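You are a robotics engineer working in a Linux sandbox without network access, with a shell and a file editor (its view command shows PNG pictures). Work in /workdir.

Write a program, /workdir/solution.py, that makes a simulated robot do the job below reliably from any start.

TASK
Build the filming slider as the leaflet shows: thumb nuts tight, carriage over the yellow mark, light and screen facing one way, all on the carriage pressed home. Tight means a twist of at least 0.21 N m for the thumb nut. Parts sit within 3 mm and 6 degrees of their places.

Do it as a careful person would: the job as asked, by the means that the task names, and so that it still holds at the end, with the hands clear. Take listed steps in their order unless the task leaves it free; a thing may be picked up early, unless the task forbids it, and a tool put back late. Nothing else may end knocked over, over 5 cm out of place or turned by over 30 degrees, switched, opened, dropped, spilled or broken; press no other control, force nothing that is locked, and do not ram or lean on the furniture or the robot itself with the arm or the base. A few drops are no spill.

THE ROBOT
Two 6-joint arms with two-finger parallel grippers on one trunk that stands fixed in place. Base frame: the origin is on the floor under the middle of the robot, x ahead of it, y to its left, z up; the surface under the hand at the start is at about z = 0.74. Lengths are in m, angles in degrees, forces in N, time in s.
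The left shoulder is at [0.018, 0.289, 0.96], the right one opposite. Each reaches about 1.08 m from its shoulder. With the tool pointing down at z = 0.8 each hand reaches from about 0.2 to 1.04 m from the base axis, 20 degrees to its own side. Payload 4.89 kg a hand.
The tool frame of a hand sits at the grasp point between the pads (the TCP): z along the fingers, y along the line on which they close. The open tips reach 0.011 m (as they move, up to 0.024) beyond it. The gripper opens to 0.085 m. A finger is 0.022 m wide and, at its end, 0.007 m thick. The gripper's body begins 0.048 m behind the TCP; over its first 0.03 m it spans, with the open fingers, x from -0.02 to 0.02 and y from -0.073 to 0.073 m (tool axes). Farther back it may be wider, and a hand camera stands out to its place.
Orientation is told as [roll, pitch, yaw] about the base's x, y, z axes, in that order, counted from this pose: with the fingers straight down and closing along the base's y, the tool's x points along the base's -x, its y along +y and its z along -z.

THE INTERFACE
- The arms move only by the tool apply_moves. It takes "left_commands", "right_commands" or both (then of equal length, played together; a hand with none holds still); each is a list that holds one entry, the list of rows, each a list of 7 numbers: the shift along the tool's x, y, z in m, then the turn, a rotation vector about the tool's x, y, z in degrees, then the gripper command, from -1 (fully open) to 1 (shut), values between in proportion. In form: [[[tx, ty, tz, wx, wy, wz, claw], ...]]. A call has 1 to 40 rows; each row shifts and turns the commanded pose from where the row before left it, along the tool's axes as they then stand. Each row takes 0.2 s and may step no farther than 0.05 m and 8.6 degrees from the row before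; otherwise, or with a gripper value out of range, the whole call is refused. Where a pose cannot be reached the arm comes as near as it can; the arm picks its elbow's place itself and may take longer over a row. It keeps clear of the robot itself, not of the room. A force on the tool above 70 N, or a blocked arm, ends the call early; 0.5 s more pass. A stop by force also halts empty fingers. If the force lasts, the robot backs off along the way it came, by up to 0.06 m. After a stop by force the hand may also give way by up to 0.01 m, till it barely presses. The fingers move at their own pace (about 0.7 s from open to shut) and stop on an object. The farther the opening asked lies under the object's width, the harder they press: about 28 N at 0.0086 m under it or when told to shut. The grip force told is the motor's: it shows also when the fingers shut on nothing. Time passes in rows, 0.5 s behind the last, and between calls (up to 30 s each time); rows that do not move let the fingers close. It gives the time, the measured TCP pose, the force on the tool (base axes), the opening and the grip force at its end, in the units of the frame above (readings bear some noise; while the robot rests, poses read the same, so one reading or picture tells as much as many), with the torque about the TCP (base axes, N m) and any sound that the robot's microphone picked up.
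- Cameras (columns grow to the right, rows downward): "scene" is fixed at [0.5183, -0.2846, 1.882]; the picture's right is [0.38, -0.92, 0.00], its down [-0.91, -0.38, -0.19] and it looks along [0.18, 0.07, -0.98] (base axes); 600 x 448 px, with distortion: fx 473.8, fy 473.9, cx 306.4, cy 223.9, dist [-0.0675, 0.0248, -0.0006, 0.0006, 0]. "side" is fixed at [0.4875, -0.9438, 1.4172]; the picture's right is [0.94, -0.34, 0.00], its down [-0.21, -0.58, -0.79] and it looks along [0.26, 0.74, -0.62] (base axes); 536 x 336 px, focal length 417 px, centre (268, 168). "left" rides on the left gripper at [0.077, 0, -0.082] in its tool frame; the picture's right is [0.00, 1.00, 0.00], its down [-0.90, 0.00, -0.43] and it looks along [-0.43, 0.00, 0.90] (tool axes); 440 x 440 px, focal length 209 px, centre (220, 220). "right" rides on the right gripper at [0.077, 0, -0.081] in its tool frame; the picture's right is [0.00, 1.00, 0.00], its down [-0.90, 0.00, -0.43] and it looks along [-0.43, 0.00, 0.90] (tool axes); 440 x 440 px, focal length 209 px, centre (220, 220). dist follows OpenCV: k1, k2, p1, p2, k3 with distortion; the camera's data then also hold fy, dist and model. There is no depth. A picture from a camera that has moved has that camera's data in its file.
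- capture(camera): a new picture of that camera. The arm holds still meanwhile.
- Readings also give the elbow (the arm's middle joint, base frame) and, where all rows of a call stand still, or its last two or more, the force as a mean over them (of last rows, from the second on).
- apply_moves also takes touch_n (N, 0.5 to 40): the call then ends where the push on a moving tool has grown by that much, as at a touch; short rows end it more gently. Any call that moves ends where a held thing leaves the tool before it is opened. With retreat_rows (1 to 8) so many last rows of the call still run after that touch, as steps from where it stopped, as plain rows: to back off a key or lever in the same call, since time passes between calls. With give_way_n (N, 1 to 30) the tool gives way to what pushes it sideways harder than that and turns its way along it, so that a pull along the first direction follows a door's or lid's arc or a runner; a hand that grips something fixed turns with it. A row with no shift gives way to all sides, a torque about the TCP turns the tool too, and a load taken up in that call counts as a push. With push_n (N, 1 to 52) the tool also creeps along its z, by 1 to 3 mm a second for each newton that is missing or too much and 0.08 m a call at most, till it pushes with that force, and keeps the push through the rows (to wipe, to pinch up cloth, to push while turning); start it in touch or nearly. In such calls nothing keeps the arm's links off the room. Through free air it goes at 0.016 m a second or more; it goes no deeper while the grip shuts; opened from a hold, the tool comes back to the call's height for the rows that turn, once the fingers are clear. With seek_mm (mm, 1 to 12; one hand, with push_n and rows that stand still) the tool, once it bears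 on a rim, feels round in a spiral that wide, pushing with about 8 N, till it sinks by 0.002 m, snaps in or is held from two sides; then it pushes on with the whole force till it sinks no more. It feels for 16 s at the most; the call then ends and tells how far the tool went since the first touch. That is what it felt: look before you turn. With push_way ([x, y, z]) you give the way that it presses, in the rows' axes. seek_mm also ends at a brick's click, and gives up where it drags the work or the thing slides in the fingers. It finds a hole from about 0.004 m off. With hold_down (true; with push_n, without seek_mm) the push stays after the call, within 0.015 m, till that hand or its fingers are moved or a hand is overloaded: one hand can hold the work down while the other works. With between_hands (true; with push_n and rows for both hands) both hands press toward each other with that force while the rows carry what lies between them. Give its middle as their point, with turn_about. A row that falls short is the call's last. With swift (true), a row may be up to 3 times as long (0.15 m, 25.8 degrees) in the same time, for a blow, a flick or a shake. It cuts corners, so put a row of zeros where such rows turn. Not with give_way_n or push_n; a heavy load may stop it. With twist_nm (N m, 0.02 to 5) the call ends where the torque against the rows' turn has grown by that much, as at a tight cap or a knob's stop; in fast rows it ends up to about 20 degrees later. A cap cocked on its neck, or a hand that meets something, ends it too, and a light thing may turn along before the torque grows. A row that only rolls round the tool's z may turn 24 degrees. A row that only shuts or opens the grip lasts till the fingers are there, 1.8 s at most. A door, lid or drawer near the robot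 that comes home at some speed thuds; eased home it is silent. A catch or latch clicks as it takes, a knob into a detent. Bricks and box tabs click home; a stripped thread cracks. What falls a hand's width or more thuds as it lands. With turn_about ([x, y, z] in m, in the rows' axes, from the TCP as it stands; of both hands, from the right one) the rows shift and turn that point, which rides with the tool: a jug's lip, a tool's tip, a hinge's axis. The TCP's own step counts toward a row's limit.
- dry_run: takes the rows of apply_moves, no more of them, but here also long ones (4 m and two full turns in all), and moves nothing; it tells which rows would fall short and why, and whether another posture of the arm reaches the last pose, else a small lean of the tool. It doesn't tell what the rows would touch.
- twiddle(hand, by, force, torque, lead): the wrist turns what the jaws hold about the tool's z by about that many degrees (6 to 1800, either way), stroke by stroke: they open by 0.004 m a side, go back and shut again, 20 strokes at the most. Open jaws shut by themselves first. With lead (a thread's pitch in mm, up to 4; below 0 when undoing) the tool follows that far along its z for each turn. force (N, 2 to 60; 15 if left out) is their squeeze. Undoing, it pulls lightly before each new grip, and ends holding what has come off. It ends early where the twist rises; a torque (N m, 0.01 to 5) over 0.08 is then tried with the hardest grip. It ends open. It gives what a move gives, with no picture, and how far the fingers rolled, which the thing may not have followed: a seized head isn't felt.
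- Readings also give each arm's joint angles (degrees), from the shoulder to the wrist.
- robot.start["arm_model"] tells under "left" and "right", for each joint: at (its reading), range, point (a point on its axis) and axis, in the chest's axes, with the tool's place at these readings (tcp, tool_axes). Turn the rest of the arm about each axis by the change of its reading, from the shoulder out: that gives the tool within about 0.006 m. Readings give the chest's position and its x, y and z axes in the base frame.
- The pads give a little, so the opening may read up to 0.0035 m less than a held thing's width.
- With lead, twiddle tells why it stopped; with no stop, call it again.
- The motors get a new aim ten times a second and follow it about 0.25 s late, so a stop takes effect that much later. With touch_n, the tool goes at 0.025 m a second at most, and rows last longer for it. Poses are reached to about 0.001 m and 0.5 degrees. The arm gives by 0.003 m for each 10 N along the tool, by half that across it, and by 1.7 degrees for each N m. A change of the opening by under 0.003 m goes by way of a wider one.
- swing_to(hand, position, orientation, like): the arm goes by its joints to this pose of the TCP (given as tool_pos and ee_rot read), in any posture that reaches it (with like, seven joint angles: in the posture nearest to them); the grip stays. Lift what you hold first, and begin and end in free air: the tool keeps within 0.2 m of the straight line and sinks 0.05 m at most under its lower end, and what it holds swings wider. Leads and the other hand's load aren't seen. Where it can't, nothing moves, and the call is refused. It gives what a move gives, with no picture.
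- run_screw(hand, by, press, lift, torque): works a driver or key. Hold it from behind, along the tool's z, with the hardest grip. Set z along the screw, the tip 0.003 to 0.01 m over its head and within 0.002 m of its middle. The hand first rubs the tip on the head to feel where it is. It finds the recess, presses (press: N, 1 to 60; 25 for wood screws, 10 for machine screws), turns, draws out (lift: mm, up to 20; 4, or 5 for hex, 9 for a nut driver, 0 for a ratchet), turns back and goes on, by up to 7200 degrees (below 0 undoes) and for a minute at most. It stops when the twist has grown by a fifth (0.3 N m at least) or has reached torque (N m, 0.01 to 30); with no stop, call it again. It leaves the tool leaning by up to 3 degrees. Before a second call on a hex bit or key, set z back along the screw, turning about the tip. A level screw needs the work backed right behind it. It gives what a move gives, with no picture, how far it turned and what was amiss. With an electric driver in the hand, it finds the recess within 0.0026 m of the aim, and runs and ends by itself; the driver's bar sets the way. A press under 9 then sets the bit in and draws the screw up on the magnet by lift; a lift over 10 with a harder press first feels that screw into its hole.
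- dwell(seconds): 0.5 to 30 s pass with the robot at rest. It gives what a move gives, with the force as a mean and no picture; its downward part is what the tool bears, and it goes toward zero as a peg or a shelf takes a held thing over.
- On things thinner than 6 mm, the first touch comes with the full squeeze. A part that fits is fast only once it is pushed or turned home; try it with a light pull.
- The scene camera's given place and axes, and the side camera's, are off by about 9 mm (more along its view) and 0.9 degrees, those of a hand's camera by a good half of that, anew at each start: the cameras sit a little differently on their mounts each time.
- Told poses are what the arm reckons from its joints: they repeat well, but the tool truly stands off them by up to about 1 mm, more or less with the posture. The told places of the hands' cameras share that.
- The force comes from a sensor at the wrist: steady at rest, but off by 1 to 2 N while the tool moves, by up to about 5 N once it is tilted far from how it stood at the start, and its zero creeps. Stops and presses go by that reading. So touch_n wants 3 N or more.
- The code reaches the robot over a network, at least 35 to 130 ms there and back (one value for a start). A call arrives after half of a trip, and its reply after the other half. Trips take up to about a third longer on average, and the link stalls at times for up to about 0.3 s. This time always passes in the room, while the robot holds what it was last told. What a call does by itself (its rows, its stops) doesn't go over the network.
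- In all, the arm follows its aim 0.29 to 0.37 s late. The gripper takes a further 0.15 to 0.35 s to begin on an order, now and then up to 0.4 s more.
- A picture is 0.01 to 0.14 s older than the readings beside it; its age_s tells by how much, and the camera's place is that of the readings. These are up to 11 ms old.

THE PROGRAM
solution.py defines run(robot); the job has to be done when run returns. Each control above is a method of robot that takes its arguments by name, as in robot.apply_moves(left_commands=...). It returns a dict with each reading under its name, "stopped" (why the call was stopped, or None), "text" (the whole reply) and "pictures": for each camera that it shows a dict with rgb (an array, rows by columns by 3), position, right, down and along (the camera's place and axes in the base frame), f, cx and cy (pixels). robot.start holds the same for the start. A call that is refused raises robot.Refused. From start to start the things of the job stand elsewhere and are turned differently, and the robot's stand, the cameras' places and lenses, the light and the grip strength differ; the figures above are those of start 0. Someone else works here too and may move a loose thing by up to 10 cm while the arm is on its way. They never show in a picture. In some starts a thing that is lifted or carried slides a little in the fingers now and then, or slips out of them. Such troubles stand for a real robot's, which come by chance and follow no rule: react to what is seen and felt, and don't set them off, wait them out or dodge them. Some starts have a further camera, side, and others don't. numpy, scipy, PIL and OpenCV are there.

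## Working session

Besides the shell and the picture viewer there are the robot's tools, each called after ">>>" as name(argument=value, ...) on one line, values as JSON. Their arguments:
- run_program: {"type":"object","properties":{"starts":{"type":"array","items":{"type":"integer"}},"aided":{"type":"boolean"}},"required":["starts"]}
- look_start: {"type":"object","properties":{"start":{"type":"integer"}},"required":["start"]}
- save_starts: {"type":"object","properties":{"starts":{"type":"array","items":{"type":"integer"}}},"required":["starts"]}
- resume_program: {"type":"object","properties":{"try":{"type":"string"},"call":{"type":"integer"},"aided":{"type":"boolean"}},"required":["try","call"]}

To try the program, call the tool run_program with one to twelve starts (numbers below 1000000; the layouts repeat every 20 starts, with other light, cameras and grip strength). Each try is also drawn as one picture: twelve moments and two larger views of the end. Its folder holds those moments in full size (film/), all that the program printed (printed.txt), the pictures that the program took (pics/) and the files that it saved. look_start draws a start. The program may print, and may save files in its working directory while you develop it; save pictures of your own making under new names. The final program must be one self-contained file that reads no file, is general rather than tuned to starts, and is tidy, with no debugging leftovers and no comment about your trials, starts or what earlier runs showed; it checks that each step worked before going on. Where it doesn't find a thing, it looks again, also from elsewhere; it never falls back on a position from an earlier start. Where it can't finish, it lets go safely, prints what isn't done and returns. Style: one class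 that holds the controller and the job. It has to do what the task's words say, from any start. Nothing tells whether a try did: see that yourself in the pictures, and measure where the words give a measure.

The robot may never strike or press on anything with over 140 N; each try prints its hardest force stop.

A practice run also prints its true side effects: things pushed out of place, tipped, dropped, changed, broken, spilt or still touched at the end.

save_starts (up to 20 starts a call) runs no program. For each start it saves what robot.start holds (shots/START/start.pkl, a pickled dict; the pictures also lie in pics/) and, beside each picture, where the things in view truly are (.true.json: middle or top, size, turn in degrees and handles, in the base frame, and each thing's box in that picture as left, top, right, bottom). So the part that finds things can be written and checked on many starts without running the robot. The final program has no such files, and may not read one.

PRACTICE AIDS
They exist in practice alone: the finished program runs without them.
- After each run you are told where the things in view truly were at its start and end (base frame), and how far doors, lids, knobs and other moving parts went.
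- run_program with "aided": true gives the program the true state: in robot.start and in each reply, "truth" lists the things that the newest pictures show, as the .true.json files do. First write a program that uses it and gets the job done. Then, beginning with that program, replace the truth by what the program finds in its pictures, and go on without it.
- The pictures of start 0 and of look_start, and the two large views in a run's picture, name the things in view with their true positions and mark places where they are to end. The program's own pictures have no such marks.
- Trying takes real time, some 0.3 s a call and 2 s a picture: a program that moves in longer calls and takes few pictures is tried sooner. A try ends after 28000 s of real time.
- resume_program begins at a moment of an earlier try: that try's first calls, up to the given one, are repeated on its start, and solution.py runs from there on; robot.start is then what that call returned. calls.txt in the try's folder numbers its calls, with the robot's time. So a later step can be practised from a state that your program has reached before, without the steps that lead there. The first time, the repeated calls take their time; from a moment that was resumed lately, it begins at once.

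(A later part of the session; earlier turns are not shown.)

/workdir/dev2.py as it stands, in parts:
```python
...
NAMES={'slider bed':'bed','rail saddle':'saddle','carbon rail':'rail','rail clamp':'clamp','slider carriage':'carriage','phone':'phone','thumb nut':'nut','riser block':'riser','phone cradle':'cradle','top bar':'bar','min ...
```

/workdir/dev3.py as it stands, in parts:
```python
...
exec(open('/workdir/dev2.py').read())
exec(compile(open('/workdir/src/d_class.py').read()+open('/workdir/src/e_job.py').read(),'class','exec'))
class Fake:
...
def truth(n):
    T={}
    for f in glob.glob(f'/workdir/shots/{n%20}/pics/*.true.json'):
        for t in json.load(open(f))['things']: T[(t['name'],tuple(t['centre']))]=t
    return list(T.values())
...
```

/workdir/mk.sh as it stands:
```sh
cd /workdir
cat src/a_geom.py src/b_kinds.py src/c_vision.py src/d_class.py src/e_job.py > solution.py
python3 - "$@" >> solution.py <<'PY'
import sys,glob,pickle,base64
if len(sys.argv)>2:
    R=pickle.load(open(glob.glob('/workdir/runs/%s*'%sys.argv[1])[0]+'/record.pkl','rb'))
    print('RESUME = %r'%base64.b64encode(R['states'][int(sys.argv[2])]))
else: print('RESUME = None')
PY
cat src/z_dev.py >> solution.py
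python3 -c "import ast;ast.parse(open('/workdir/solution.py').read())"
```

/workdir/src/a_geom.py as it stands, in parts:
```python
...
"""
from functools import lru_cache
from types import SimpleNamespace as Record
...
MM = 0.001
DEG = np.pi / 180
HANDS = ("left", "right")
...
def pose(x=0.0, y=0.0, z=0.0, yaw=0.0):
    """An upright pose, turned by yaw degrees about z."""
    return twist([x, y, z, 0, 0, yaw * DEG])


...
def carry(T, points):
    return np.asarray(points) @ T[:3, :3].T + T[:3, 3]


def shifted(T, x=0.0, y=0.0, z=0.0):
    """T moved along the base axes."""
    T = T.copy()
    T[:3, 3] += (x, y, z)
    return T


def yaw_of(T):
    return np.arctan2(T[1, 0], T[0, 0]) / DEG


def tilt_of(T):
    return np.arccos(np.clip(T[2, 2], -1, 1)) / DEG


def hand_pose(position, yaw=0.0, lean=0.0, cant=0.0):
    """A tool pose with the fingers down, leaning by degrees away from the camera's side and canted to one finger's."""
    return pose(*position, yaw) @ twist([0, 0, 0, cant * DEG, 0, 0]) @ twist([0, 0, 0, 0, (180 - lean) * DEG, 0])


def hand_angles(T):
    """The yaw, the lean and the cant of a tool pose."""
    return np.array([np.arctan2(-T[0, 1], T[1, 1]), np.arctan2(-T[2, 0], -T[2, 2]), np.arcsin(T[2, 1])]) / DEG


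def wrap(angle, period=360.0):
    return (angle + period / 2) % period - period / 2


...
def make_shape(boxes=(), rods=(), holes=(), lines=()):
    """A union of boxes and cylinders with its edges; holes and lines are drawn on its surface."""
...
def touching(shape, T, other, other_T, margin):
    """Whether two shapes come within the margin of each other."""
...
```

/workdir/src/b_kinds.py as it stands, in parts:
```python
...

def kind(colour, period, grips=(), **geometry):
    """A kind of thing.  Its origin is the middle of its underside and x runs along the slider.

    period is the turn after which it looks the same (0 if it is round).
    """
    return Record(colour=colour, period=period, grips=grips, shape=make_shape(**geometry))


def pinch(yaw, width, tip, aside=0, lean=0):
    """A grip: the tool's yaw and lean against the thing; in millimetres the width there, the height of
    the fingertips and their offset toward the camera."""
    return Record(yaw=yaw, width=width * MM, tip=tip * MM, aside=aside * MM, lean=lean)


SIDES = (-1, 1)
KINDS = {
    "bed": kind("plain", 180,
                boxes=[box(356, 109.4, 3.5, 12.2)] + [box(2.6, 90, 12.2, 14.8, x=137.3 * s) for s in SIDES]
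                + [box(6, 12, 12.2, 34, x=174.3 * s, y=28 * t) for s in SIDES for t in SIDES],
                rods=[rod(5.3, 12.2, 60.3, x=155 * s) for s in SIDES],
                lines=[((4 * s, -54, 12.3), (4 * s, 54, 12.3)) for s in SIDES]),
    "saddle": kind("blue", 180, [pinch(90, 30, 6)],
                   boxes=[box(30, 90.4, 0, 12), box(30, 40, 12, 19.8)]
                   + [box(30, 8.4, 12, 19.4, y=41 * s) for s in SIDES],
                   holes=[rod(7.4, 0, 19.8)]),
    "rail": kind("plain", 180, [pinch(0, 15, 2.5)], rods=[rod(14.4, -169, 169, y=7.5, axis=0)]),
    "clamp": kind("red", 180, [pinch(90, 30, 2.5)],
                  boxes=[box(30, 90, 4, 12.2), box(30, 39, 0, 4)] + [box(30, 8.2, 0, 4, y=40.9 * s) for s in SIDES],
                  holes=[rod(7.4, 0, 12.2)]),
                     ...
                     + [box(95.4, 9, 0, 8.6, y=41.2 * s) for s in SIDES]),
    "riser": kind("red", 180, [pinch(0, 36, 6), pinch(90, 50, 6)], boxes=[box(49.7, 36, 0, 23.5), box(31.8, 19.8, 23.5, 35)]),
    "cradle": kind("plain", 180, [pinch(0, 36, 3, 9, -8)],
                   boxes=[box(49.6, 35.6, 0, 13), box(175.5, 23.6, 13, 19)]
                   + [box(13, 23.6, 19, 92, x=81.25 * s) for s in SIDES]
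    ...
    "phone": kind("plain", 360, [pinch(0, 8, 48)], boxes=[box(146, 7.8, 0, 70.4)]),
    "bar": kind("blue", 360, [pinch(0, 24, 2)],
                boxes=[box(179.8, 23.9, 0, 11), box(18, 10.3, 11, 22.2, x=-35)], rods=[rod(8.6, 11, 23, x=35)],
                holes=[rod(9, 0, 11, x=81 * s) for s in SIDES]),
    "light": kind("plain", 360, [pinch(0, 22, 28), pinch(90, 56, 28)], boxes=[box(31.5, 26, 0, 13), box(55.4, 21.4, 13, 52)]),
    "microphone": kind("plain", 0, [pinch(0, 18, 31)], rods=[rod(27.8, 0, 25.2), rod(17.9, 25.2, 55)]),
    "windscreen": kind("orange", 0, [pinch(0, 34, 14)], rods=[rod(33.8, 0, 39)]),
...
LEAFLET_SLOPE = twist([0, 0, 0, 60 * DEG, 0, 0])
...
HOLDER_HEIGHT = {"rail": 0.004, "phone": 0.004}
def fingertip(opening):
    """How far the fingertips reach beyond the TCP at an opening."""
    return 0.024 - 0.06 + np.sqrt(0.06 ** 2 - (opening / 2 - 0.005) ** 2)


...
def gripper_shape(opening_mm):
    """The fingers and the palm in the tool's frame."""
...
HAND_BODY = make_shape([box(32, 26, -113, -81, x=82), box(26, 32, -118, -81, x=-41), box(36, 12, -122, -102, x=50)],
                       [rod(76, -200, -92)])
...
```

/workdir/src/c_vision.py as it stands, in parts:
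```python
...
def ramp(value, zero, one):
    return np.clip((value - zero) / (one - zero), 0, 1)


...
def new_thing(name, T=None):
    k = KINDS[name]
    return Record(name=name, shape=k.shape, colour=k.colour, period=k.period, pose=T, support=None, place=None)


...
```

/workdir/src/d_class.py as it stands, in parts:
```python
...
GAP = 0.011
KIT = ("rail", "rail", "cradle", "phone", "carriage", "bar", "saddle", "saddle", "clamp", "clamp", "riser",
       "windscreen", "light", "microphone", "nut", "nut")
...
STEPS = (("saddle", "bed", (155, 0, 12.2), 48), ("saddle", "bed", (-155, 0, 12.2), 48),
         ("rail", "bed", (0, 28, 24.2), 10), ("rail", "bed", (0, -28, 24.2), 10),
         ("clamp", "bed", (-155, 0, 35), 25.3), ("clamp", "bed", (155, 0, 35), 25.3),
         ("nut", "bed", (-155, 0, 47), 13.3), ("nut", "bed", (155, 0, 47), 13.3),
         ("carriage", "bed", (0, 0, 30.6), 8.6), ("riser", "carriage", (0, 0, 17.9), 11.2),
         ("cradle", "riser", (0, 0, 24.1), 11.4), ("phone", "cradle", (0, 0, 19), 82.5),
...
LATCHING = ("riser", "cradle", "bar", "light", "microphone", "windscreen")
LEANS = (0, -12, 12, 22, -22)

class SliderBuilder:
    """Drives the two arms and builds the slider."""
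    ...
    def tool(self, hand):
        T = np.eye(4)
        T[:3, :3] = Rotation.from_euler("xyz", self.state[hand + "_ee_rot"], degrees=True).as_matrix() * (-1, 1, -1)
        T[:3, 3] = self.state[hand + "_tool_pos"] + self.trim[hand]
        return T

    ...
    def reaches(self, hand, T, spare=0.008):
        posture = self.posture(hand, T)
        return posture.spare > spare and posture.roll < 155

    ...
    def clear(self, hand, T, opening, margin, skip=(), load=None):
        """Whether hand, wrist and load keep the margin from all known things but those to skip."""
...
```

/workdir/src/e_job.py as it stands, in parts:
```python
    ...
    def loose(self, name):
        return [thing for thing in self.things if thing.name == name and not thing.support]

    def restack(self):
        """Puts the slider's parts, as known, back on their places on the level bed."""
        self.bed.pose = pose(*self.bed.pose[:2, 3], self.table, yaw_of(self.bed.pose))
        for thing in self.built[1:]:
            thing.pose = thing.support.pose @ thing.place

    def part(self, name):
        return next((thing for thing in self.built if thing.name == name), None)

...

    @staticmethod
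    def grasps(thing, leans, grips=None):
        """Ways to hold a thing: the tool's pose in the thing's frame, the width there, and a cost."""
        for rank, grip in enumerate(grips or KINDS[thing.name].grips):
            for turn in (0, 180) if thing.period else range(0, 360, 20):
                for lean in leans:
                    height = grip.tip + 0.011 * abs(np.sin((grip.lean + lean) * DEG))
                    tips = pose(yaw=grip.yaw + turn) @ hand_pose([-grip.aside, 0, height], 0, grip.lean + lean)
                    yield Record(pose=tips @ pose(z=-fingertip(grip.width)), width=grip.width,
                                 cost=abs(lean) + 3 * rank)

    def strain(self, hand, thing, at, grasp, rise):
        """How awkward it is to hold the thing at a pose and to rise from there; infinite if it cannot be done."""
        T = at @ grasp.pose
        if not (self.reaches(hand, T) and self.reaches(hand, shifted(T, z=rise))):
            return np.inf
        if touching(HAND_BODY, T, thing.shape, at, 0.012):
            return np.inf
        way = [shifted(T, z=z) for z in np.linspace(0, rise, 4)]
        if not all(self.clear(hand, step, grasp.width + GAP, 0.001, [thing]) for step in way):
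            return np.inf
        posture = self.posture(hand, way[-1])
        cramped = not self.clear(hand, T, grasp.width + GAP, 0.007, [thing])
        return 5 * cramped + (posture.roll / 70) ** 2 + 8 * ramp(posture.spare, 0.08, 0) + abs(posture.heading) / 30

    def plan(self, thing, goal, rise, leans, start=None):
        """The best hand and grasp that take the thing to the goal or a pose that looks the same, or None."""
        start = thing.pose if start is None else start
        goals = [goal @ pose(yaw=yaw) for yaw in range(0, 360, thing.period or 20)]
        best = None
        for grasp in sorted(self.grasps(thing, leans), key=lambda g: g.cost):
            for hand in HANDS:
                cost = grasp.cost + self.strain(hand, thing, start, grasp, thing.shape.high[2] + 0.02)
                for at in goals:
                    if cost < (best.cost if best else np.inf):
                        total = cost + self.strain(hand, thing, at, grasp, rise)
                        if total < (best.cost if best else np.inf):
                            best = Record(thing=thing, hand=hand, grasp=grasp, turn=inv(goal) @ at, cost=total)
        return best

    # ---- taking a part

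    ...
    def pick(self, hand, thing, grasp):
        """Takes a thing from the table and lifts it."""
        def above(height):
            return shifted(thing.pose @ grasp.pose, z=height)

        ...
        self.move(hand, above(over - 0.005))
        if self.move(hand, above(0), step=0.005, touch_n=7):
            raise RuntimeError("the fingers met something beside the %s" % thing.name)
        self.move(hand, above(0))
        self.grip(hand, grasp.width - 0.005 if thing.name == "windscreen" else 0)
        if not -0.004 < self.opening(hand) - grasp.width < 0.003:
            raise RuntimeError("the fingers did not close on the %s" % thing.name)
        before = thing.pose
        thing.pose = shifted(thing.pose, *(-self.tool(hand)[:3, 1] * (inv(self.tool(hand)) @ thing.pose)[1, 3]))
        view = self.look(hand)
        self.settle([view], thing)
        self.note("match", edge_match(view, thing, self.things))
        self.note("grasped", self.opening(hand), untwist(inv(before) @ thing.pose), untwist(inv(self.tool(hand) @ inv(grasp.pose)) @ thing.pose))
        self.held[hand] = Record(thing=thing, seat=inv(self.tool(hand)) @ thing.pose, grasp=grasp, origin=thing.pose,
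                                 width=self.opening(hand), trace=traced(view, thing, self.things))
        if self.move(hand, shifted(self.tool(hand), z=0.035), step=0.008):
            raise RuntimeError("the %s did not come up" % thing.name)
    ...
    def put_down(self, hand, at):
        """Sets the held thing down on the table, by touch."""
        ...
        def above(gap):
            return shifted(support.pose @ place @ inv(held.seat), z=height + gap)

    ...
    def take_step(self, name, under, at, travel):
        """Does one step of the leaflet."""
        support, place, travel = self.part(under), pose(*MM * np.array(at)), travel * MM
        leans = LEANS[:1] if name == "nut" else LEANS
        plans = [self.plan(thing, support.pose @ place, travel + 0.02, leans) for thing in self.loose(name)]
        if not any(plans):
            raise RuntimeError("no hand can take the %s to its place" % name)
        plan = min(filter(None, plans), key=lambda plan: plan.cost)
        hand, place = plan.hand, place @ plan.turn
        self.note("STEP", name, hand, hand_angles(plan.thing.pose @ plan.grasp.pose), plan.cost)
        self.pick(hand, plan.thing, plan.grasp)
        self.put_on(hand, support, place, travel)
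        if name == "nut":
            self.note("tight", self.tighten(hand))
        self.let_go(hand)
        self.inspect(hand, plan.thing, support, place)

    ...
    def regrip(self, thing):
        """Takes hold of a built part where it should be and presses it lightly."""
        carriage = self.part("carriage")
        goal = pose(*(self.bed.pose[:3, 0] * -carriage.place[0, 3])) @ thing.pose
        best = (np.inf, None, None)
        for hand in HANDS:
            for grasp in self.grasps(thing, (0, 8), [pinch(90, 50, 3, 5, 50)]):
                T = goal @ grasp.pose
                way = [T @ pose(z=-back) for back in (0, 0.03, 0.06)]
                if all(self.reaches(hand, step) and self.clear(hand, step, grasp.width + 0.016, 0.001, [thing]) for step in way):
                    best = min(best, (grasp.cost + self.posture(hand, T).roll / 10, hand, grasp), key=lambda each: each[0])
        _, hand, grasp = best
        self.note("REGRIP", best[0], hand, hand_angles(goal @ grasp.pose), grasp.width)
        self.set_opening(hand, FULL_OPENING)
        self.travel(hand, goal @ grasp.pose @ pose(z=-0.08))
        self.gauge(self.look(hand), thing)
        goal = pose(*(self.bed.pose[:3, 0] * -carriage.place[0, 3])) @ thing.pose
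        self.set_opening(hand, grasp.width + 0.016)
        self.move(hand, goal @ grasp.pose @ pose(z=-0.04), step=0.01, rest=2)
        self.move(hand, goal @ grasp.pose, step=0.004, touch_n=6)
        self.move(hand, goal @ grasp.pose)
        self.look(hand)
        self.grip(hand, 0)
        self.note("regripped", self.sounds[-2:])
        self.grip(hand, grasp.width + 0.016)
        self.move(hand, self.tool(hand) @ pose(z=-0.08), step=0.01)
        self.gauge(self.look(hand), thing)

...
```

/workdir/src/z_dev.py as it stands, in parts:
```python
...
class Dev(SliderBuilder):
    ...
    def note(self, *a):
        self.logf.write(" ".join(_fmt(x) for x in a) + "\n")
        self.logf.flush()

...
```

```bash
cd /workdir && python3 - <<'EOF'
p='src/b_kinds.py'; s=open(p).read()
s=s.replace('''def kind(colour, period, grips=(), **geometry):
    """A kind of thing.  Its origin is the middle of its underside and x runs along the slider.

    period is the turn after which it looks the same (0 if it is round).
    """
    return Record(colour=colour, period=period, grips=grips, shape=make_shape(**geometry))


def pinch(yaw, width, tip, aside=0, lean=0):
    """A grip: the tool's yaw and lean against the thing; in millimetres the width there, the height of
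    the fingertips and their offset toward the camera."""
    return Record(yaw=yaw, width=width * MM, tip=tip * MM, aside=aside * MM, lean=lean)
''','''def kind(colour, period, grips=(), spare=(), **geometry):
    """A kind of thing.  Its origin is the middle of its underside and x runs along the slider.

    period is the turn after which it looks the same (0 if it is round).  The grips serve to fit it,
    the spare ones only to move it on the table.
    """
    return Record(colour=colour, period=period, grips=grips, spare=spare, shape=make_shape(**geometry))


def pinch(yaw, width, tip, aside=0, lean=0, x=0, y=0):
    """A grip: the tool's yaw and lean against the thing; in millimetres the width there, the height of
    the fingertips, their offset toward the camera, and the place on the thing."""
    return Record(yaw=yaw, width=width * MM, tip=tip * MM, aside=aside * MM, lean=lean, x=x * MM, y=y * MM)
''')
s=s.replace('''[pinch(90, 30, 6)],
''','''[pinch(90, 30, 6)], [pinch(90, 30, 2.5, y=33)],
''')
s=s.replace('''[pinch(90, 30, 2.5)],
''','''[pinch(90, 30, 2.5)], [pinch(90, 30, 2.5, y=33)],
''')
s=s.replace('''[pinch(0, 15, 2.5)], rods=''','''[pinch(0, 15, 2.5)], [pinch(0, 15, 2.5, x=60)],
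                 rods=''')
s=s.replace('''[pinch(0, 36, 3, 9, -8)],
''','''[pinch(0, 36, 3, 9, -8)], [pinch(90, 13, 62, x=81.25), pinch(0, 24, 66, x=81.25)],
''')
s=s.replace('''[pinch(0, 24, 2)],
''','''[pinch(0, 24, 2)], [pinch(90, 18, 12.5, x=-35)] + [pinch(0, 24, 2, x=60 * s) for s in SIDES],
''')
s=s.replace('''[pinch(0, 36, 6), pinch(90, 50, 6)], boxes=''','''[pinch(0, 36, 6), pinch(90, 50, 6)],
                  boxes=''')
s=s.replace('''[pinch(0, 22, 28), pinch(90, 56, 28)], boxes=''','''[pinch(0, 22, 28), pinch(90, 56, 28)],
                  boxes=''')
open(p,'w').write(s)

p='src/d_class.py'; s=open(p).read()
s=s.replace('LEANS = (0, -12, 12, 22, -22)','LEANS = (0, -12, 12, -22, 22, -32, 32)')
open(p,'w').write(s)

p='src/e_job.py'; s=open(p).read()
a=s.index('    @staticmethod\n    def grasps'); b=s.index('    # ---- taking a part')
s=s[:a]+'''    @staticmethod
    def grasps(thing, grips, leans):
        """Ways to hold a thing: the tool's pose in the thing's frame, the width there, and a cost.

        Those with the same key differ only by a turn after which the thing looks the same.
        """
        for rank, grip in enumerate(grips):
            for flip in (0, 180) if thing.period == 360 or grip.x or grip.y else (0,):
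                for lean in leans:
                    height = grip.tip + 0.011 * abs(np.sin((grip.lean + lean) * DEG))
                    tips = pose(grip.x, grip.y, 0, grip.yaw + flip) @ hand_pose([-grip.aside, 0, height], 0,
                                                                                grip.lean + lean)
                    for turn in range(0, 360, thing.period or 20):
                        yield Record(pose=pose(yaw=turn) @ tips @ pose(z=-fingertip(grip.width)), width=grip.width,
                                     key=(rank, flip, lean), cost=abs(lean) / 2 + 1.5 * rank)

    def strain(self, hand, thing, at, grasp, rise):
        """How awkward it is to hold the thing at a pose and to rise from there; infinite if it cannot be done."""
        T = at @ grasp.pose
        _, lean, cant = hand_angles(T)
        if abs(lean) > 62 or abs(cant) > 35 or not (self.reaches(hand, T) and self.reaches(hand, shifted(T, z=rise))):
            return np.inf
        corners = np.vstack(HAND_BODY.hulls + gripper_shape(round(grasp.width / MM)).hulls)
        if carry(T, corners)[:, 2].min() < self.table + 0.001 or touching(HAND_BODY, T, thing.shape, at, 0.012):
            return np.inf
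        way = [shifted(T, z=z) for z in np.linspace(0, rise, 4)]
        if not all(self.clear(hand, step, grasp.width + GAP, 0.001, [thing]) for step in way):
            return np.inf
        posture = self.posture(hand, way[-1])
        cramped = not self.clear(hand, T, grasp.width + GAP, 0.007, [thing])
        return 5 * cramped + (posture.roll / 70) ** 2 + 8 * ramp(posture.spare, 0.08, 0) + abs(posture.heading) / 30

    def holds(self, thing, at, grasps, rise=None, among=None):
        """For each hand and key, the easiest grasp on the thing at a pose, with its cost."""
        best = {}
        for grasp in grasps:
            for hand in HANDS:
                if among is None or (hand, grasp.key) in among:
                    cost = grasp.cost + self.strain(hand, thing, at, grasp, rise or thing.shape.high[2] + 0.02)
                    if cost < best.get((hand, grasp.key), (np.inf,))[0]:
                        best[hand, grasp.key] = cost, grasp
        return best

    @staticmethod
    def plan(thing, taking, leaving):
        """The best of the holds that serve at both ends of a way, or None."""
        plans = [Record(thing=thing, hand=key[0], grasp=grasp, cost=cost + leaving[key][0],
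                        turn=leaving[key][1].pose @ inv(grasp.pose))
                 for key, (cost, grasp) in taking.items() if key in leaving]
        return min(plans, key=lambda plan: plan.cost, default=None)

    def free_places(self, thing, near):
        """Upright poses on the bare table for a thing, those closest to a point first."""
        corners = self.area[:, 0]
        spots = np.mgrid[corners[:, 0].min():corners[:, 0].max():0.04, corners[:, 1].min():corners[:, 1].max():0.04]
        for spot in sorted(spots.reshape(2, -1).T, key=lambda spot: norm(spot - near[:2])):
            if cv2.pointPolygonTest(self.area, tuple(map(float, spot)), True) > thing.shape.radius / 2:
                for yaw in range(0, thing.period or 1, 45):
                    at = pose(*spot, self.table, yaw)
                    if not any(touching(thing.shape, at, other.shape, other.pose, 0.025)
                               for other in self.things if other is not thing):
                        yield at

    def stopover(self, thing, near, suits):
        """A plan that takes a thing to a free place on the table that suits, and that place; or None."""
        k = KINDS[thing.name]
        grasps = list(self.grasps(thing, [*k.grips, *k.spare], LEANS + (-45, 45)))
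        taking = self.holds(thing, thing.pose, grasps)
        for at in self.free_places(thing, near) if taking else ():
            plan = suits(at) and self.plan(thing, taking, self.holds(thing, at, grasps, among=taking))
            if plan:
                return plan, at @ plan.turn
        return None

    def fitting_plan(self, name, goal, rise):
        """A plan that takes a loose part of that name to the goal; moves it or its neighbour first if need be."""
        for _ in range(4):
            things = self.loose(name)
            grasps = list(self.grasps(things[0], KINDS[name].grips, LEANS[:1] if name == "nut" else LEANS))
            leaving = self.holds(things[0], goal, grasps, rise)

            def direct(thing, at, limit=45):
                plan = tilt_of(at) < 1 and self.plan(thing, self.holds(thing, at, grasps, among=leaving), leaving)
                return plan if plan and plan.cost < limit else None

            plans = [direct(thing, thing.pose) for thing in things]
            if any(plans):
                return min(filter(None, plans), key=lambda plan: plan.cost)
            easy = min((cost for cost, _ in leaving.values()), default=0) * 2 + 6
            spot = things[0].pose[:3, 3]
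            moves = [(thing, (thing.pose + goal)[:3, 3] / 2, lambda at, thing=thing: direct(thing, at, easy))
                     for thing in things]
            moves += [(other, other.pose[:3, 3], lambda at: norm(at[:3, 3] - spot) > 0.2)
                      for other in sorted(self.things, key=lambda other: norm(other.pose[:3, 3] - spot))[:4]
                      if other.name in KIT and other.name not in (name, *HOLDER_HEIGHT) and not other.support]
            move = leaving and next(filter(None, (self.stopover(*move) for move in moves)), None)
            if not move:
                break
            plan, at = move
            self.note("RELAY", plan.thing.name, plan.hand, hand_angles(plan.thing.pose @ plan.grasp.pose), plan.grasp.key, at[:2, 3], yaw_of(at))
            self.pick(plan.hand, plan.thing, plan.grasp)
            self.put_down(plan.hand, at)
        raise RuntimeError("no hand can take the %s to its place" % name)

'''+s[b:]
s=s.replace('''        leans = LEANS[:1] if name == "nut" else LEANS
        plans = [self.plan(thing, support.pose @ place, travel + 0.02, leans) for thing in self.loose(name)]
        if not any(plans):
            raise RuntimeError("no hand can take the %s to its place" % name)
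        plan = min(filter(None, plans), key=lambda plan: plan.cost)
''','''        plan = self.fitting_plan(name, support.pose @ place, travel + 0.02)
''')
s=s.replace('''        thing.pose = shifted(thing.pose, *(-self.tool(hand)[:3, 1] * (inv(self.tool(hand)) @ thing.pose)[1, 3]))''','''        thing.pose = shifted(thing.pose, *(-self.tool(hand)[:3, 1] * (inv(self.tool(hand)) @ above(0))[1, 3]))''')
s=s.replace("self.grasps(thing, (0, 8), [pinch(90, 50, 3, 5, 50)])","self.grasps(thing, [pinch(90, 50, 3, 5, 50)], (0, 8))")
open(p,'w').write(s)
EOF
cat > t20.py <<'EOF'
exec(open('dev3.py').read())
np.set_printoptions(suppress=True,precision=2,linewidth=150)
def fromtruth(n,back=0.24):
    b=SliderBuilder(Fake(n)); b.note=lambda *a:None
    tr=truth(n); b.lost=[]
    for x in tr:
        name=NAMES.get(x['name'])
        if not name: continue
        t=b.bed if name=='bed' else new_thing(name)
        yaw=x['yaw'] if name!='bed' else wrap(x['yaw']+90,180)-90
        t.pose=pose(*x['centre'][:2],0.74+HOLDER_HEIGHT.get(name,0),yaw); b.things.append(t)
    rails=b.loose('rail'); ph=b.loose('phone')
    b.area = cv2.convexHull(np.float32([thing.pose[:2, 3] for thing in b.things if thing.name in KIT]))
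    if len(rails)==2: b.things.append(new_thing("rack", pose(*(rails[0].pose + rails[1].pose)[:2, 3] / 2, 0.74,yaw_of(rails[0].pose))))
    if ph: b.things.append(new_thing("stand", pose(*ph[0].pose[:2, 3], 0.74, yaw_of(ph[0].pose))))
    l=new_thing('leaflet',b.bed.pose@pose(0.08,back)@LEAFLET_SLOPE); b.things+=[l,new_thing('prop',b.bed.pose@pose(0.08,back))]
    return b
def dry(b,n):
    out=[]; hold={}
    b.pick=lambda hand,t,g: hold.update(t=t,g=g,hand=hand)
    def pd(hand,at):
        out.append('[relay %s %s lean %.0f key %s to %s %.0f]'%(hold['t'].name,hand[0],hand_angles(hold['g'].pose)[1],hold['g'].key,at[:2,3],yaw_of(at))); hold['t'].pose=at
    b.put_down=pd; t0=time.time()
    for name, under, at, travel in STEPS:
        support=b.part(under)
        place, travel = pose(*MM * np.array(at)), travel * MM
        if not b.loose(name) or support is None: continue
        try:
            p=b.fitting_plan(name,support.pose@place,travel+0.02); t=p.thing
            if p.cost>14: out.append('%s:%s%.0f(%.0f)'%(name,p.hand[0],hand_angles(t.pose@p.grasp.pose)[1],p.cost))
        except RuntimeError: t=b.loose(name)[0]; out.append(name+':NONE')
        t.support,t.place=support,place; b.built.append(t); b.restack()
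    print(n,b.bed.pose[:2,3],'%.0fs'%(time.time()-t0),' '.join(out),flush=True)
if __name__=='__main__':
  for n in map(int,sys.argv[1:]): dry(fromtruth(n),n)
EOF
(python3 t20.py 0 1 2 3 4 5 6 7 8 9 > v/a.txt 2>&1 & python3 t20.py 10 11 12 13 14 15 16 17 18 19 > v/b.txt 2>&1; wait); cat v/a.txt v/b.txt
```

```text
0 [ 0.8  -0.12] 10s [relay light r lean 22 key (1, 180, 22) to [ 0.78 -0.5 ] 45] saddle:NONE riser:r12(18) microphone:l22(26)
1 [ 0.75 -0.03] 6s saddle:l12(23) bar:l-12(27) microphone:l12(17)
2 [ 0.59 -0.15] 8s 
3 [ 0.59 -0.02] 8s 
4 [ 0.64 -0.01] 7s 
5 [ 0.66 -0.17] 7s microphone:l12(15)
6 [ 0.62 -0.06] 8s 
7 [ 0.7  -0.08] 7s 
8 [ 0.62 -0.04] 8s 
9 [ 0.72 -0.05] 8s [relay bar l lean 0 key (1, 180, 0) to [ 0.6  -0.25] 135]
10 [ 0.61 -0.01] 10s 
11 [ 0.81 -0.04] 5s clamp:r12(23) bar:l32(41) [relay light l lean 22 key (1, 180, 22) to [0.93 0.18] 0] light:l0(16) microphone:l12(17)
12 [ 0.68 -0.01] 7s 
13 [ 0.63 -0.18] 8s saddle:r22(29) clamp:r22(29) [relay cradle r lean 0 key (1, 180, 0) to [ 0.54 -0.42] -180]
14 [ 0.65 -0.15] 7s clamp:r-32(44)
15 [ 0.74 -0.11] 5s microphone:l12(23)
16 [ 0.58 -0.05] 8s 
17 [ 0.73 -0.09] 8s saddle:l12(26) [relay nut l lean 0 key (0, 0, 0) to [0.84 0.01] 60]
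18 [ 0.71 -0.17] 6s bar:r12(20)
19 [ 0.6  -0.05] 8s 
```

```bash
cd /workdir && python3 - <<'EOF'
p='src/e_job.py'; s=open(p).read()
s=s.replace('''            easy = min((cost for cost, _ in leaving.values()), default=0) * 2 + 6
            spot = things[0].pose[:3, 3]
            moves = [(thing, (thing.pose + goal)[:3, 3] / 2, lambda at, thing=thing: direct(thing, at, easy))
                     for thing in things]
''','''            least = 2 * min((cost for cost, _ in leaving.values()), default=0)
            spot = things[0].pose[:3, 3]
            moves = [(thing, (thing.pose + goal)[:3, 3] / 2, partial(direct, thing, limit=least + more))
                     for more in (6, 25) for thing in things]
''')
s=s.replace("True) > thing.shape.radius / 2:","False) > 0:").replace("other.pose, 0.025)","other.pose, 0.018)")
s=s.replace("corners[:, 0].max():0.04, corners[:, 1].min():corners[:, 1].max():0.04]","corners[:, 0].max():0.03, corners[:, 1].min():corners[:, 1].max():0.03]")
open(p,'w').write(s)
p='src/a_geom.py'; s=open(p).read()
s=s.replace("from functools import lru_cache","from functools import lru_cache, partial")
open(p,'w').write(s)
EOF
(python3 t20.py 0 9 11 > v/a.txt 2>&1 & python3 t20.py 13 17 > v/b.txt 2>&1; wait); cat v/a.txt v/b.txt; sh mk.sh
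```

```text
0 [ 0.8  -0.12] 22s [relay microphone l lean 0 key (0, 0, 0) to [ 0.71 -0.04] -100] [relay light l lean 32 key (1, 180, 32) to [0.92 0.02] 0] [relay saddle l lean 0 key (1, 180, 0) to [0.89 0.11] 90] saddle:r22(35) riser:r12(18) light:l12(28)
9 [ 0.72 -0.05] 7s [relay bar r lean -12 key (1, 0, -12) to [ 0.82 -0.08] -90]
11 [ 0.81 -0.04] 4s clamp:r12(23) bar:l32(41) [relay light l lean 22 key (0, 180, 22) to [0.91 0.16] 90] light:l0(16) microphone:l12(17)
13 [ 0.63 -0.18] 10s saddle:r22(29) clamp:r22(29) [relay cradle r lean 0 key (1, 180, 0) to [ 0.55 -0.4 ] -180]
17 [ 0.73 -0.09] 8s saddle:l12(26) [relay nut l lean 0 key (0, 0, 0) to [0.83 0.01] 60]
```

```bash
cd /workdir && sed -i 's/def direct(thing, at, limit=45):/def direct(thing, at, limit=np.inf):/' src/e_job.py && python3 t20.py 0 11 && sh mk.sh
```

```text
0 [ 0.8  -0.12] 8s saddle:l32(45) riser:r12(18) [relay light l lean 32 key (0, 180, 32) to [ 0.89 -0.1 ] 90] microphone:l22(26)
11 [ 0.81 -0.04] 5s clamp:r12(23) bar:l32(41) [relay light l lean 22 key (0, 180, 22) to [0.91 0.16] 90] light:l0(16) microphone:l12(17)
```

>>> run_program(starts=[0,9,13,17,1,4,5,6])

```text
start 0: the program ran to its end; ended at 649 s after 379 calls; force stops 0; side effects: slider saddle0 is still touched; picture: runs/017_start0/film.png
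truly, at the start (base frame, m): slider bed middle [0.796, -0.123, 0.77], turned -95.0 degrees; rail saddle middle [0.949, 0.248, 0.75], turned 88.0 degrees; carbon rail middle [0.62, -0.104, 0.751], turned -95.0 degrees; rail clamp middle [0.648, -0.318, 0.746], turned 86.0 degrees; rail saddle middle [0.836, 0.281, 0.75], turned 8.0 degrees; carbon rail middle [0.659, -0.107, 0.751], turned -95.0 degrees; rail clamp middle [0.732, -0.401, 0.746], turned -22.0 degrees; slider carriage middle [0.78, 0.137, 0.755], turned 91.0 degrees; phone middle [0.87, -0.414, 0.779], turned -108.0 degrees; thumb nut middle [0.676, 0.143, 0.748], turned 92.0 degrees; thumb nut middle [0.629, -0.412, 0.748], turned 180.0 degrees; riser block middle [0.718, 0.232, 0.758], turned 63.0 degrees; phone cradle middle [0.835, -0.578, 0.791], turned 11.0 degrees; top bar middle [0.898, -0.139, 0.751], turned -88.0 degrees; mini light panel middle [0.927, 0.075, 0.766], turned 105.0 degrees; microphone middle [0.924, 0.372, 0.768], turned -68.0 degrees
truly, at the end (base frame, m): slider bed middle [0.796, -0.123, 0.77], turned -95.0 degrees; rail saddle middle [0.784, -0.277, 0.814], turned 85.0 degrees; carbon rail middle [0.62, -0.104, 0.751], turned -95.0 degrees; rail clamp middle [0.648, -0.318, 0.746], turned 86.0 degrees; rail saddle middle [0.836, 0.281, 0.75], turned 8.0 degrees; carbon rail middle [0.659, -0.107, 0.751], turned -95.0 degrees; rail clamp middle [0.732, -0.401, 0.746], turned -22.0 degrees; slider carriage middle [0.78, 0.137, 0.755], turned 91.0 degrees; phone middle [0.87, -0.414, 0.779], turned -108.0 degrees; thumb nut middle [0.676, 0.143, 0.748], turned 92.0 degrees; thumb nut middle [0.629, -0.412, 0.748], turned 180.0 degrees; riser block middle [0.718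, 0.232, 0.758], turned 63.0 degrees; phone cradle middle [0.835, -0.578, 0.791], turned 11.0 degrees; top bar middle [0.898, -0.139, 0.751], turned -88.0 degrees; mini light panel middle [0.927, 0.075, 0.766], turned 105.0 degrees; microphone middle [0.924, 0.372, 0.768], turned -68.0 degrees
Mishap: the saddle does not go on
Mishap: the saddle does not go on
Mishap: the saddle does not go on
Traceback (most recent call last):
  File "solution.py", line 1556, in run
    b.build()
    ~~~~~~~^^
  File "solution.py", line 1454, in build
    self.persist(self.take_step, *step)
    ~~~~~~~~~~~~^^^^^^^^^^^^^^^^^^^^^^^
  File "solution.py", line 1419, in persist
    raise RuntimeError("gave up")
RuntimeError: gave up

built 0 calls 379 cpu 110 []

start 9: the program ran to its end; ended at 1061 s after 385 calls; force stops 0; side effects: none; picture: runs/017_start9/film.png
truly, at the start (base frame, m): slider bed middle [0.717, -0.052, 0.77], turned -90.0 degrees; rail saddle middle [0.547, 0.243, 0.75], turned 119.0 degrees; carbon rail middle [0.566, -0.021, 0.751], turned -91.0 degrees; rail clamp middle [0.542, -0.271, 0.746], turned 173.0 degrees; rail saddle middle [0.656, 0.215, 0.75], turned 171.0 degrees; carbon rail middle [0.606, -0.022, 0.751], turned -91.0 degrees; rail clamp middle [0.518, -0.382, 0.746], turned 25.0 degrees; slider carriage middle [0.643, 0.474, 0.755], turned -126.0 degrees; phone middle [0.789, -0.345, 0.779], turned -89.0 degrees; thumb nut middle [0.526, 0.35, 0.748], turned -8.0 degrees; thumb nut middle [0.592, -0.406, 0.748], turned 121.0 degrees; riser block middle [0.588, 0.342, 0.758], turned 161.0 degrees; phone cradle middle [0.689, -0.366, 0.791], turned -78.0 degrees; top bar middle [0.804, -0.119, 0.751], turned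 -89.0 degrees; mini light panel middle [0.843, 0.095, 0.766], turned 168.0 degrees; microphone middle [0.763, 0.272, 0.768], turned -55.0 degrees
truly, at the end (base frame, m): slider bed middle [0.716, -0.052, 0.77], turned -90.0 degrees; rail saddle middle [0.715, -0.206, 0.763], turned 90.0 degrees; carbon rail middle [0.689, -0.051, 0.772], turned -90.0 degrees; rail clamp middle [0.716, -0.206, 0.781], turned 90.0 degrees; rail saddle middle [0.717, 0.103, 0.763], turned 90.0 degrees; carbon rail middle [0.744, -0.051, 0.772], turned -90.0 degrees; rail clamp middle [0.717, 0.103, 0.781], turned 90.0 degrees; slider carriage middle [0.716, -0.05, 0.786], turned 90.0 degrees; phone middle [0.715, -0.05, 0.867], turned -90.0 degrees; thumb nut middle [0.716, 0.103, 0.796], turned -126.0 degrees; thumb nut middle [0.716, -0.207, 0.796], turned 62.0 degrees; riser block middle [0.716, -0.05, 0.807], turned 91.0 degrees; phone cradle middle [0.716, -0.05, 0.864], turned 90.0 degrees; top bar middle [0.804, -0.119, 0.751], turned -89.0 degrees; mini light panel middle [0.843, 0.095, 0.766], turned 168.0 degrees; microphone middle [0.763, 0.272, 0.768], turned -55.0 degrees
Mishap: no hand can take the bar to its place
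Mishap: no hand can take the bar to its place
Mishap: no hand can take the bar to its place
Traceback (most recent call last):
  File "solution.py", line 1556, in run
    b.build()
    ~~~~~~~^^
  File "solution.py", line 1454, in build
    self.persist(self.take_step, *step)
    ~~~~~~~~~~~~^^^^^^^^^^^^^^^^^^^^^^^
  File "solution.py", line 1419, in persist
    raise RuntimeError("gave up")
RuntimeError: gave up

built 12 calls 385 cpu 130 ['snap', 'snap', 'pop']

start 13: the program ran to its end; ended at 1414 s after 597 calls; force stops 0; side effects: none; picture: runs/017_start13/film.png
truly, at the start (base frame, m): slider bed middle [0.63, -0.177, 0.77], turned -95.0 degrees; rail saddle middle [0.487, 0.099, 0.75], turned -96.0 degrees; carbon rail middle [0.479, -0.144, 0.751], turned -91.0 degrees; rail clamp middle [0.516, -0.452, 0.746], turned -2.0 degrees; rail saddle middle [0.605, 0.14, 0.75], turned 62.0 degrees; carbon rail middle [0.519, -0.145, 0.751], turned -91.0 degrees; rail clamp middle [0.53, -0.576, 0.746], turned 107.0 degrees; slider carriage middle [0.628, 0.327, 0.755], turned 44.0 degrees; phone middle [0.692, -0.448, 0.779], turned -92.0 degrees; thumb nut middle [0.706, 0.229, 0.748], turned 95.0 degrees; thumb nut middle [0.46, -0.361, 0.748], turned -29.0 degrees; riser block middle [0.699, 0.121, 0.758], turned -33.0 degrees; phone cradle middle [0.625, -0.465, 0.791], turned -90.0 degrees; top bar middle [0.768, -0.223, 0.751], turned 98.0 degrees; mini light panel middle [0.757, -0.021, 0.766], turned -77.0 degrees; microphone middle [0.484, 0.212, 0.768], turned 174.0 degrees
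truly, at the end (base frame, m): slider bed middle [0.629, -0.177, 0.77], turned -95.0 degrees; rail saddle middle [0.616, -0.331, 0.763], turned -95.0 degrees; carbon rail middle [0.602, -0.174, 0.772], turned -95.0 degrees; rail clamp middle [0.616, -0.331, 0.781], turned 85.0 degrees; rail saddle middle [0.644, -0.023, 0.763], turned 85.0 degrees; carbon rail middle [0.658, -0.179, 0.772], turned -95.0 degrees; rail clamp middle [0.643, -0.023, 0.781], turned 85.0 degrees; slider carriage middle [0.631, -0.177, 0.786], turned -95.0 degrees; phone middle [0.631, -0.178, 0.867], turned 85.0 degrees; thumb nut middle [0.643, -0.022, 0.796], turned -42.0 degrees; thumb nut middle [0.616, -0.331, 0.796], turned -129.0 degrees; riser block middle [0.631, -0.177, 0.807], turned -95.0 degrees; phone cradle middle [0.631, -0.177, 0.864], turned -95.0 degrees; top bar middle [0.631, -0.177, 0.917], turned 85.0 degrees; mini light panel middle [0.628, -0.212, 0.943], turned 85.0 degrees; microphone middle [0.634, -0.142, 0.944], turned 139.0 degrees
Mishap: the saddle slipped out of the fingers
Mishap: the bar slipped out of the fingers
built 16 calls 597 cpu 156 ['snap', 'snap', 'pop', 'snap', 'snap', 'snap', 'snap', 'snap']

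start 17: the program ran to its end; ended at 1279 s after 517 calls; force stops 0; side effects: none; picture: runs/017_start17/film.png
truly, at the start (base frame, m): slider bed middle [0.733, -0.087, 0.77], turned -91.0 degrees; rail saddle middle [0.829, 0.223, 0.75], turned 167.0 degrees; carbon rail middle [0.586, -0.094, 0.751], turned -89.0 degrees; rail clamp middle [0.595, -0.338, 0.746], turned -105.0 degrees; rail saddle middle [0.721, 0.326, 0.75], turned -155.0 degrees; carbon rail middle [0.626, -0.093, 0.751], turned -89.0 degrees; rail clamp middle [0.596, -0.594, 0.746], turned -151.0 degrees; slider carriage middle [0.696, 0.164, 0.755], turned -88.0 degrees; phone middle [0.889, -0.405, 0.779], turned -115.0 degrees; thumb nut middle [0.942, 0.271, 0.748], turned 100.0 degrees; thumb nut middle [0.628, -0.447, 0.748], turned -97.0 degrees; riser block middle [0.572, 0.17, 0.758], turned 168.0 degrees; phone cradle middle [0.744, -0.431, 0.791], turned -72.0 degrees; top bar middle [0.854, -0.182, 0.751], turned 83.0 degrees; mini light panel middle [0.83, 0.093, 0.766], turned -81.0 degrees; microphone middle [0.563, 0.354, 0.768], turned 37.0 degrees
truly, at the end (base frame, m): slider bed middle [0.732, -0.087, 0.77], turned -91.0 degrees; rail saddle middle [0.735, 0.068, 0.763], turned 89.0 degrees; carbon rail middle [0.705, -0.085, 0.772], turned -91.0 degrees; rail clamp middle [0.735, 0.068, 0.781], turned -91.0 degrees; rail saddle middle [0.73, -0.241, 0.763], turned -90.0 degrees; carbon rail middle [0.76, -0.087, 0.772], turned -91.0 degrees; rail clamp middle [0.73, -0.241, 0.781], turned -91.0 degrees; slider carriage middle [0.732, -0.086, 0.786], turned -91.0 degrees; phone middle [0.731, -0.086, 0.867], turned -91.0 degrees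; thumb nut middle [0.729, -0.242, 0.796], turned -63.0 degrees; thumb nut middle [0.734, 0.068, 0.796], turned -153.0 degrees; riser block middle [0.732, -0.086, 0.807], turned 90.0 degrees; phone cradle middle [0.732, -0.086, 0.864], turned 89.0 degrees; top bar middle [0.732, -0.086, 0.917], turned -91.0 degrees; mini light panel middle [0.733, -0.051, 0.943], turned -90.0 degrees; microphone middle [0.732, -0.121, 0.944], turned 6.0 degrees
built 16 calls 517 cpu 139 ['snap', 'snap', 'snap', 'snap', 'snap', 'snap']

start 1: the program ran to its end; ended at 1544 s after 552 calls; force stops 0; side effects: none; picture: runs/017_start1/film.png
truly, at the start (base frame, m): slider bed middle [0.749, -0.029, 0.77], turned -86.0 degrees; rail saddle middle [0.685, 0.394, 0.75], turned -20.0 degrees; carbon rail middle [0.577, -0.023, 0.751], turned -85.0 degrees; rail clamp middle [0.593, -0.35, 0.746], turned -138.0 degrees; rail saddle middle [0.774, 0.209, 0.75], turned -98.0 degrees; carbon rail middle [0.617, -0.02, 0.751], turned -85.0 degrees; rail clamp middle [0.887, -0.211, 0.746], turned 170.0 degrees; slider carriage middle [0.793, 0.462, 0.755], turned 5.0 degrees; phone middle [0.821, -0.328, 0.779], turned -92.0 degrees; thumb nut middle [0.917, 0.275, 0.748], turned -128.0 degrees; thumb nut middle [0.59, -0.439, 0.748], turned 66.0 degrees; riser block middle [0.56, 0.366, 0.758], turned 113.0 degrees; phone cradle middle [0.74, -0.345, 0.791], turned -85.0 degrees; top bar middle [0.892, 0.04, 0.751], turned 82.0 degrees; mini light panel middle [0.588, 0.255, 0.766], turned 41.0 degrees; microphone middle [0.975, 0.272, 0.768], turned -58.0 degrees
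truly, at the end (base frame, m): slider bed middle [0.748, -0.029, 0.77], turned -86.0 degrees; rail saddle middle [0.738, 0.125, 0.763], turned -86.0 degrees; carbon rail middle [0.721, -0.032, 0.772], turned -86.0 degrees; rail clamp middle [0.738, 0.125, 0.781], turned -86.0 degrees; rail saddle middle [0.759, -0.184, 0.763], turned -86.0 degrees; carbon rail middle [0.776, -0.028, 0.772], turned -86.0 degrees; rail clamp middle [0.759, -0.183, 0.781], turned 91.0 degrees; slider carriage middle [0.748, -0.029, 0.786], turned -86.0 degrees; phone middle [0.749, -0.029, 0.867], turned -86.0 degrees; thumb nut middle [0.738, 0.126, 0.796], turned 118.0 degrees; thumb nut middle [0.758, -0.184, 0.796], turned -13.0 degrees; riser block middle [0.748, -0.029, 0.807], turned 94.0 degrees; phone cradle middle [0.748, -0.029, 0.864], turned 94.0 degrees; top bar middle [0.748, -0.029, 0.917], turned -86.0 degrees; mini light panel middle [0.746, 0.006, 0.943], turned -86.0 degrees; microphone middle [0.751, -0.064, 0.944], turned -83.0 degrees
Mishap: the saddle is not where it was
built 16 calls 552 cpu 146 ['snap', 'snap', 'snap', 'pop', 'snap', 'snap', 'snap', 'snap']

start 4: the program ran to its end; ended at 915 s after 564 calls; force stops 0; side effects: slider clamp1 is still touched; picture: runs/017_start4/film.png
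truly, at the start (base frame, m): slider bed middle [0.64, -0.015, 0.77], turned -89.0 degrees; rail saddle middle [0.491, 0.513, 0.75], turned -100.0 degrees; carbon rail middle [0.485, 0.015, 0.751], turned -82.0 degrees; rail clamp middle [0.483, -0.194, 0.746], turned -77.0 degrees; rail saddle middle [0.49, 0.238, 0.75], turned -65.0 degrees; carbon rail middle [0.525, 0.021, 0.751], turned -82.0 degrees; rail clamp middle [0.595, -0.396, 0.746], turned 93.0 degrees; slider carriage middle [0.604, 0.296, 0.755], turned -95.0 degrees; phone middle [0.764, -0.342, 0.779], turned -67.0 degrees; thumb nut middle [0.435, 0.404, 0.748], turned -139.0 degrees; thumb nut middle [0.598, -0.278, 0.748], turned 163.0 degrees; riser block middle [0.844, 0.242, 0.758], turned 99.0 degrees; phone cradle middle [0.607, -0.512, 0.791], turned -21.0 degrees; top bar middle [0.773, 0.041, 0.751], turned -87.0 degrees; mini light panel middle [0.712, 0.306, 0.766], turned -36.0 degrees; microphone middle [0.728, 0.233, 0.768], turned 141.0 degrees
truly, at the end (base frame, m): slider bed middle [0.64, -0.015, 0.77], turned -89.0 degrees; rail saddle middle [0.638, 0.141, 0.763], turned -89.0 degrees; carbon rail middle [0.613, -0.017, 0.772], turned -89.0 degrees; rail clamp middle [0.638, 0.139, 0.782], turned -89.0 degrees; rail saddle middle [0.644, -0.169, 0.763], turned -89.0 degrees; carbon rail middle [0.669, -0.016, 0.772], turned -89.0 degrees; rail clamp middle [0.643, -0.168, 0.813], turned 91.0 degrees; slider carriage middle [0.604, 0.296, 0.755], turned -95.0 degrees; phone middle [0.764, -0.342, 0.779], turned -67.0 degrees; thumb nut middle [0.435, 0.404, 0.748], turned -139.0 degrees; thumb nut middle [0.598, -0.278, 0.748], turned 163.0 degrees; riser block middle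 [0.844, 0.242, 0.758], turned 99.0 degrees; phone cradle middle [0.607, -0.512, 0.791], turned -21.0 degrees; top bar middle [0.773, 0.041, 0.751], turned -87.0 degrees; mini light panel middle [0.712, 0.306, 0.766], turned -36.0 degrees; microphone middle [0.728, 0.233, 0.768], turned 141.0 degrees
Mishap: the saddle slipped out of the fingers
Mishap: the clamp does not go on
Mishap: the clamp does not go on
Mishap: the clamp does not go on
Traceback (most recent call last):
  File "solution.py", line 1556, in run
    b.build()
    ~~~~~~~^^
  File "solution.py", line 1454, in build
    self.persist(self.take_step, *step)
    ~~~~~~~~~~~~^^^^^^^^^^^^^^^^^^^^^^^
  File "solution.py", line 1419, in persist
    raise RuntimeError("gave up")
RuntimeError: gave up

built 5 calls 564 cpu 121 ['thud']

start 5: the program ran to its end; ended at 1417 s after 618 calls; force stops 0; side effects: none; picture: runs/017_start5/film.png
truly, at the start (base frame, m): slider bed middle [0.662, -0.173, 0.77], turned -93.0 degrees; rail saddle middle [0.52, 0.366, 0.75], turned 69.0 degrees; carbon rail middle [0.518, -0.15, 0.751], turned -93.0 degrees; rail clamp middle [0.512, -0.38, 0.746], turned -105.0 degrees; rail saddle middle [0.526, 0.088, 0.75], turned -14.0 degrees; carbon rail middle [0.558, -0.152, 0.751], turned -93.0 degrees; rail clamp middle [0.836, -0.396, 0.746], turned -142.0 degrees; slider carriage middle [0.648, 0.143, 0.755], turned -14.0 degrees; phone middle [0.735, -0.469, 0.779], turned -92.0 degrees; thumb nut middle [0.764, 0.11, 0.748], turned 139.0 degrees; thumb nut middle [0.633, -0.613, 0.748], turned -118.0 degrees; riser block middle [0.49, 0.178, 0.758], turned -14.0 degrees; phone cradle middle [0.572, -0.541, 0.791], turned -94.0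 degrees; top bar middle [0.77, -0.204, 0.751], turned -93.0 degrees; mini light panel middle [0.767, 0.017, 0.766], turned -127.0 degrees; microphone middle [0.673, 0.346, 0.768], turned -30.0 degrees
truly, at the end (base frame, m): slider bed middle [0.664, -0.173, 0.77], turned -93.0 degrees; rail saddle middle [0.673, -0.018, 0.763], turned 87.0 degrees; carbon rail middle [0.636, -0.171, 0.772], turned -93.0 degrees; rail clamp middle [0.673, -0.018, 0.781], turned -93.0 degrees; rail saddle middle [0.656, -0.327, 0.763], turned -93.0 degrees; carbon rail middle [0.692, -0.173, 0.772], turned -93.0 degrees; rail clamp middle [0.656, -0.327, 0.781], turned -94.0 degrees; slider carriage middle [0.664, -0.173, 0.786], turned 87.0 degrees; phone middle [0.664, -0.173, 0.867], turned -93.0 degrees; thumb nut middle [0.672, -0.018, 0.796], turned 36.0 degrees; thumb nut middle [0.655, -0.328, 0.796], turned 174.0 degrees; riser block middle [0.664, -0.173, 0.807], turned 87.0 degrees; phone cradle middle [0.664, -0.173, 0.864], turned 87.0 degrees; top bar middle [0.664, -0.173, 0.917], turned -93.0 degrees; mini light panel middle [0.666, -0.138, 0.943], turned -93.0 degrees; microphone middle [0.662, -0.208, 0.944], turned -103.0 degrees
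Mishap: the clamp slipped out of the fingers
Mishap: the clamp slipped out of the fingers
Mishap: the riser is not where it was
built 16 calls 618 cpu 156 ['snap', 'snap', 'snap', 'snap', 'snap', 'pop', 'snap', 'snap']

start 6: the program ran to its end; ended at 1460 s after 638 calls; force stops 0; side effects: none; picture: runs/017_start6/film.png
truly, at the start (base frame, m): slider bed middle [0.62, -0.058, 0.77], turned -91.0 degrees; rail saddle middle [0.522, 0.172, 0.75], turned 84.0 degrees; carbon rail middle [0.469, -0.071, 0.751], turned -95.0 degrees; rail clamp middle [0.496, -0.303, 0.746], turned 124.0 degrees; rail saddle middle [0.558, 0.267, 0.75], turned -5.0 degrees; carbon rail middle [0.509, -0.075, 0.751], turned -95.0 degrees; rail clamp middle [0.52, -0.414, 0.746], turned 157.0 degrees; slider carriage middle [0.701, 0.234, 0.755], turned -174.0 degrees; phone middle [0.763, -0.308, 0.779], turned -68.0 degrees; thumb nut middle [0.689, 0.332, 0.748], turned -147.0 degrees; thumb nut middle [0.541, -0.542, 0.748], turned 154.0 degrees; riser block middle [0.488, 0.325, 0.758], turned -117.0 degrees; phone cradle middle [0.668, -0.412, 0.791], turned -101.0 degrees; top bar middle [0.762, -0.056, 0.751], turned -115.0 degrees; mini light panel middle [0.765, 0.135, 0.766], turned -10.0 degrees; microphone middle [0.584, 0.388, 0.768], turned -7.0 degrees
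truly, at the end (base frame, m): slider bed middle [0.62, -0.057, 0.77], turned -91.0 degrees; rail saddle middle [0.617, -0.211, 0.763], turned 89.0 degrees; carbon rail middle [0.593, -0.056, 0.772], turned -91.0 degrees; rail clamp middle [0.623, 0.097, 0.781], turned 89.0 degrees; rail saddle middle [0.623, 0.097, 0.763], turned -91.0 degrees; carbon rail middle [0.649, -0.057, 0.772], turned -91.0 degrees; rail clamp middle [0.617, -0.211, 0.781], turned 89.0 degrees; slider carriage middle [0.62, -0.057, 0.786], turned 89.0 degrees; phone middle [0.621, -0.057, 0.867], turned 89.0 degrees; thumb nut middle [0.624, 0.098, 0.796], turned 94.0 degrees; thumb nut middle [0.616, -0.212, 0.796], turned 74.0 degrees; riser block middle [0.62, -0.057, 0.807], turned 89.0 degrees; phone cradle middle [0.62, -0.057, 0.864], turned -91.0 degrees; top bar middle [0.62, -0.057, 0.917], turned 89.0 degrees; mini light panel middle [0.62, -0.092, 0.943], turned 89.0 degrees; microphone middle [0.621, -0.022, 0.944], turned -59.0 degrees
Mishap: the saddle does not go on
built 16 calls 638 cpu 145 ['snap', 'snap', 'snap', 'snap', 'snap', 'snap']
```

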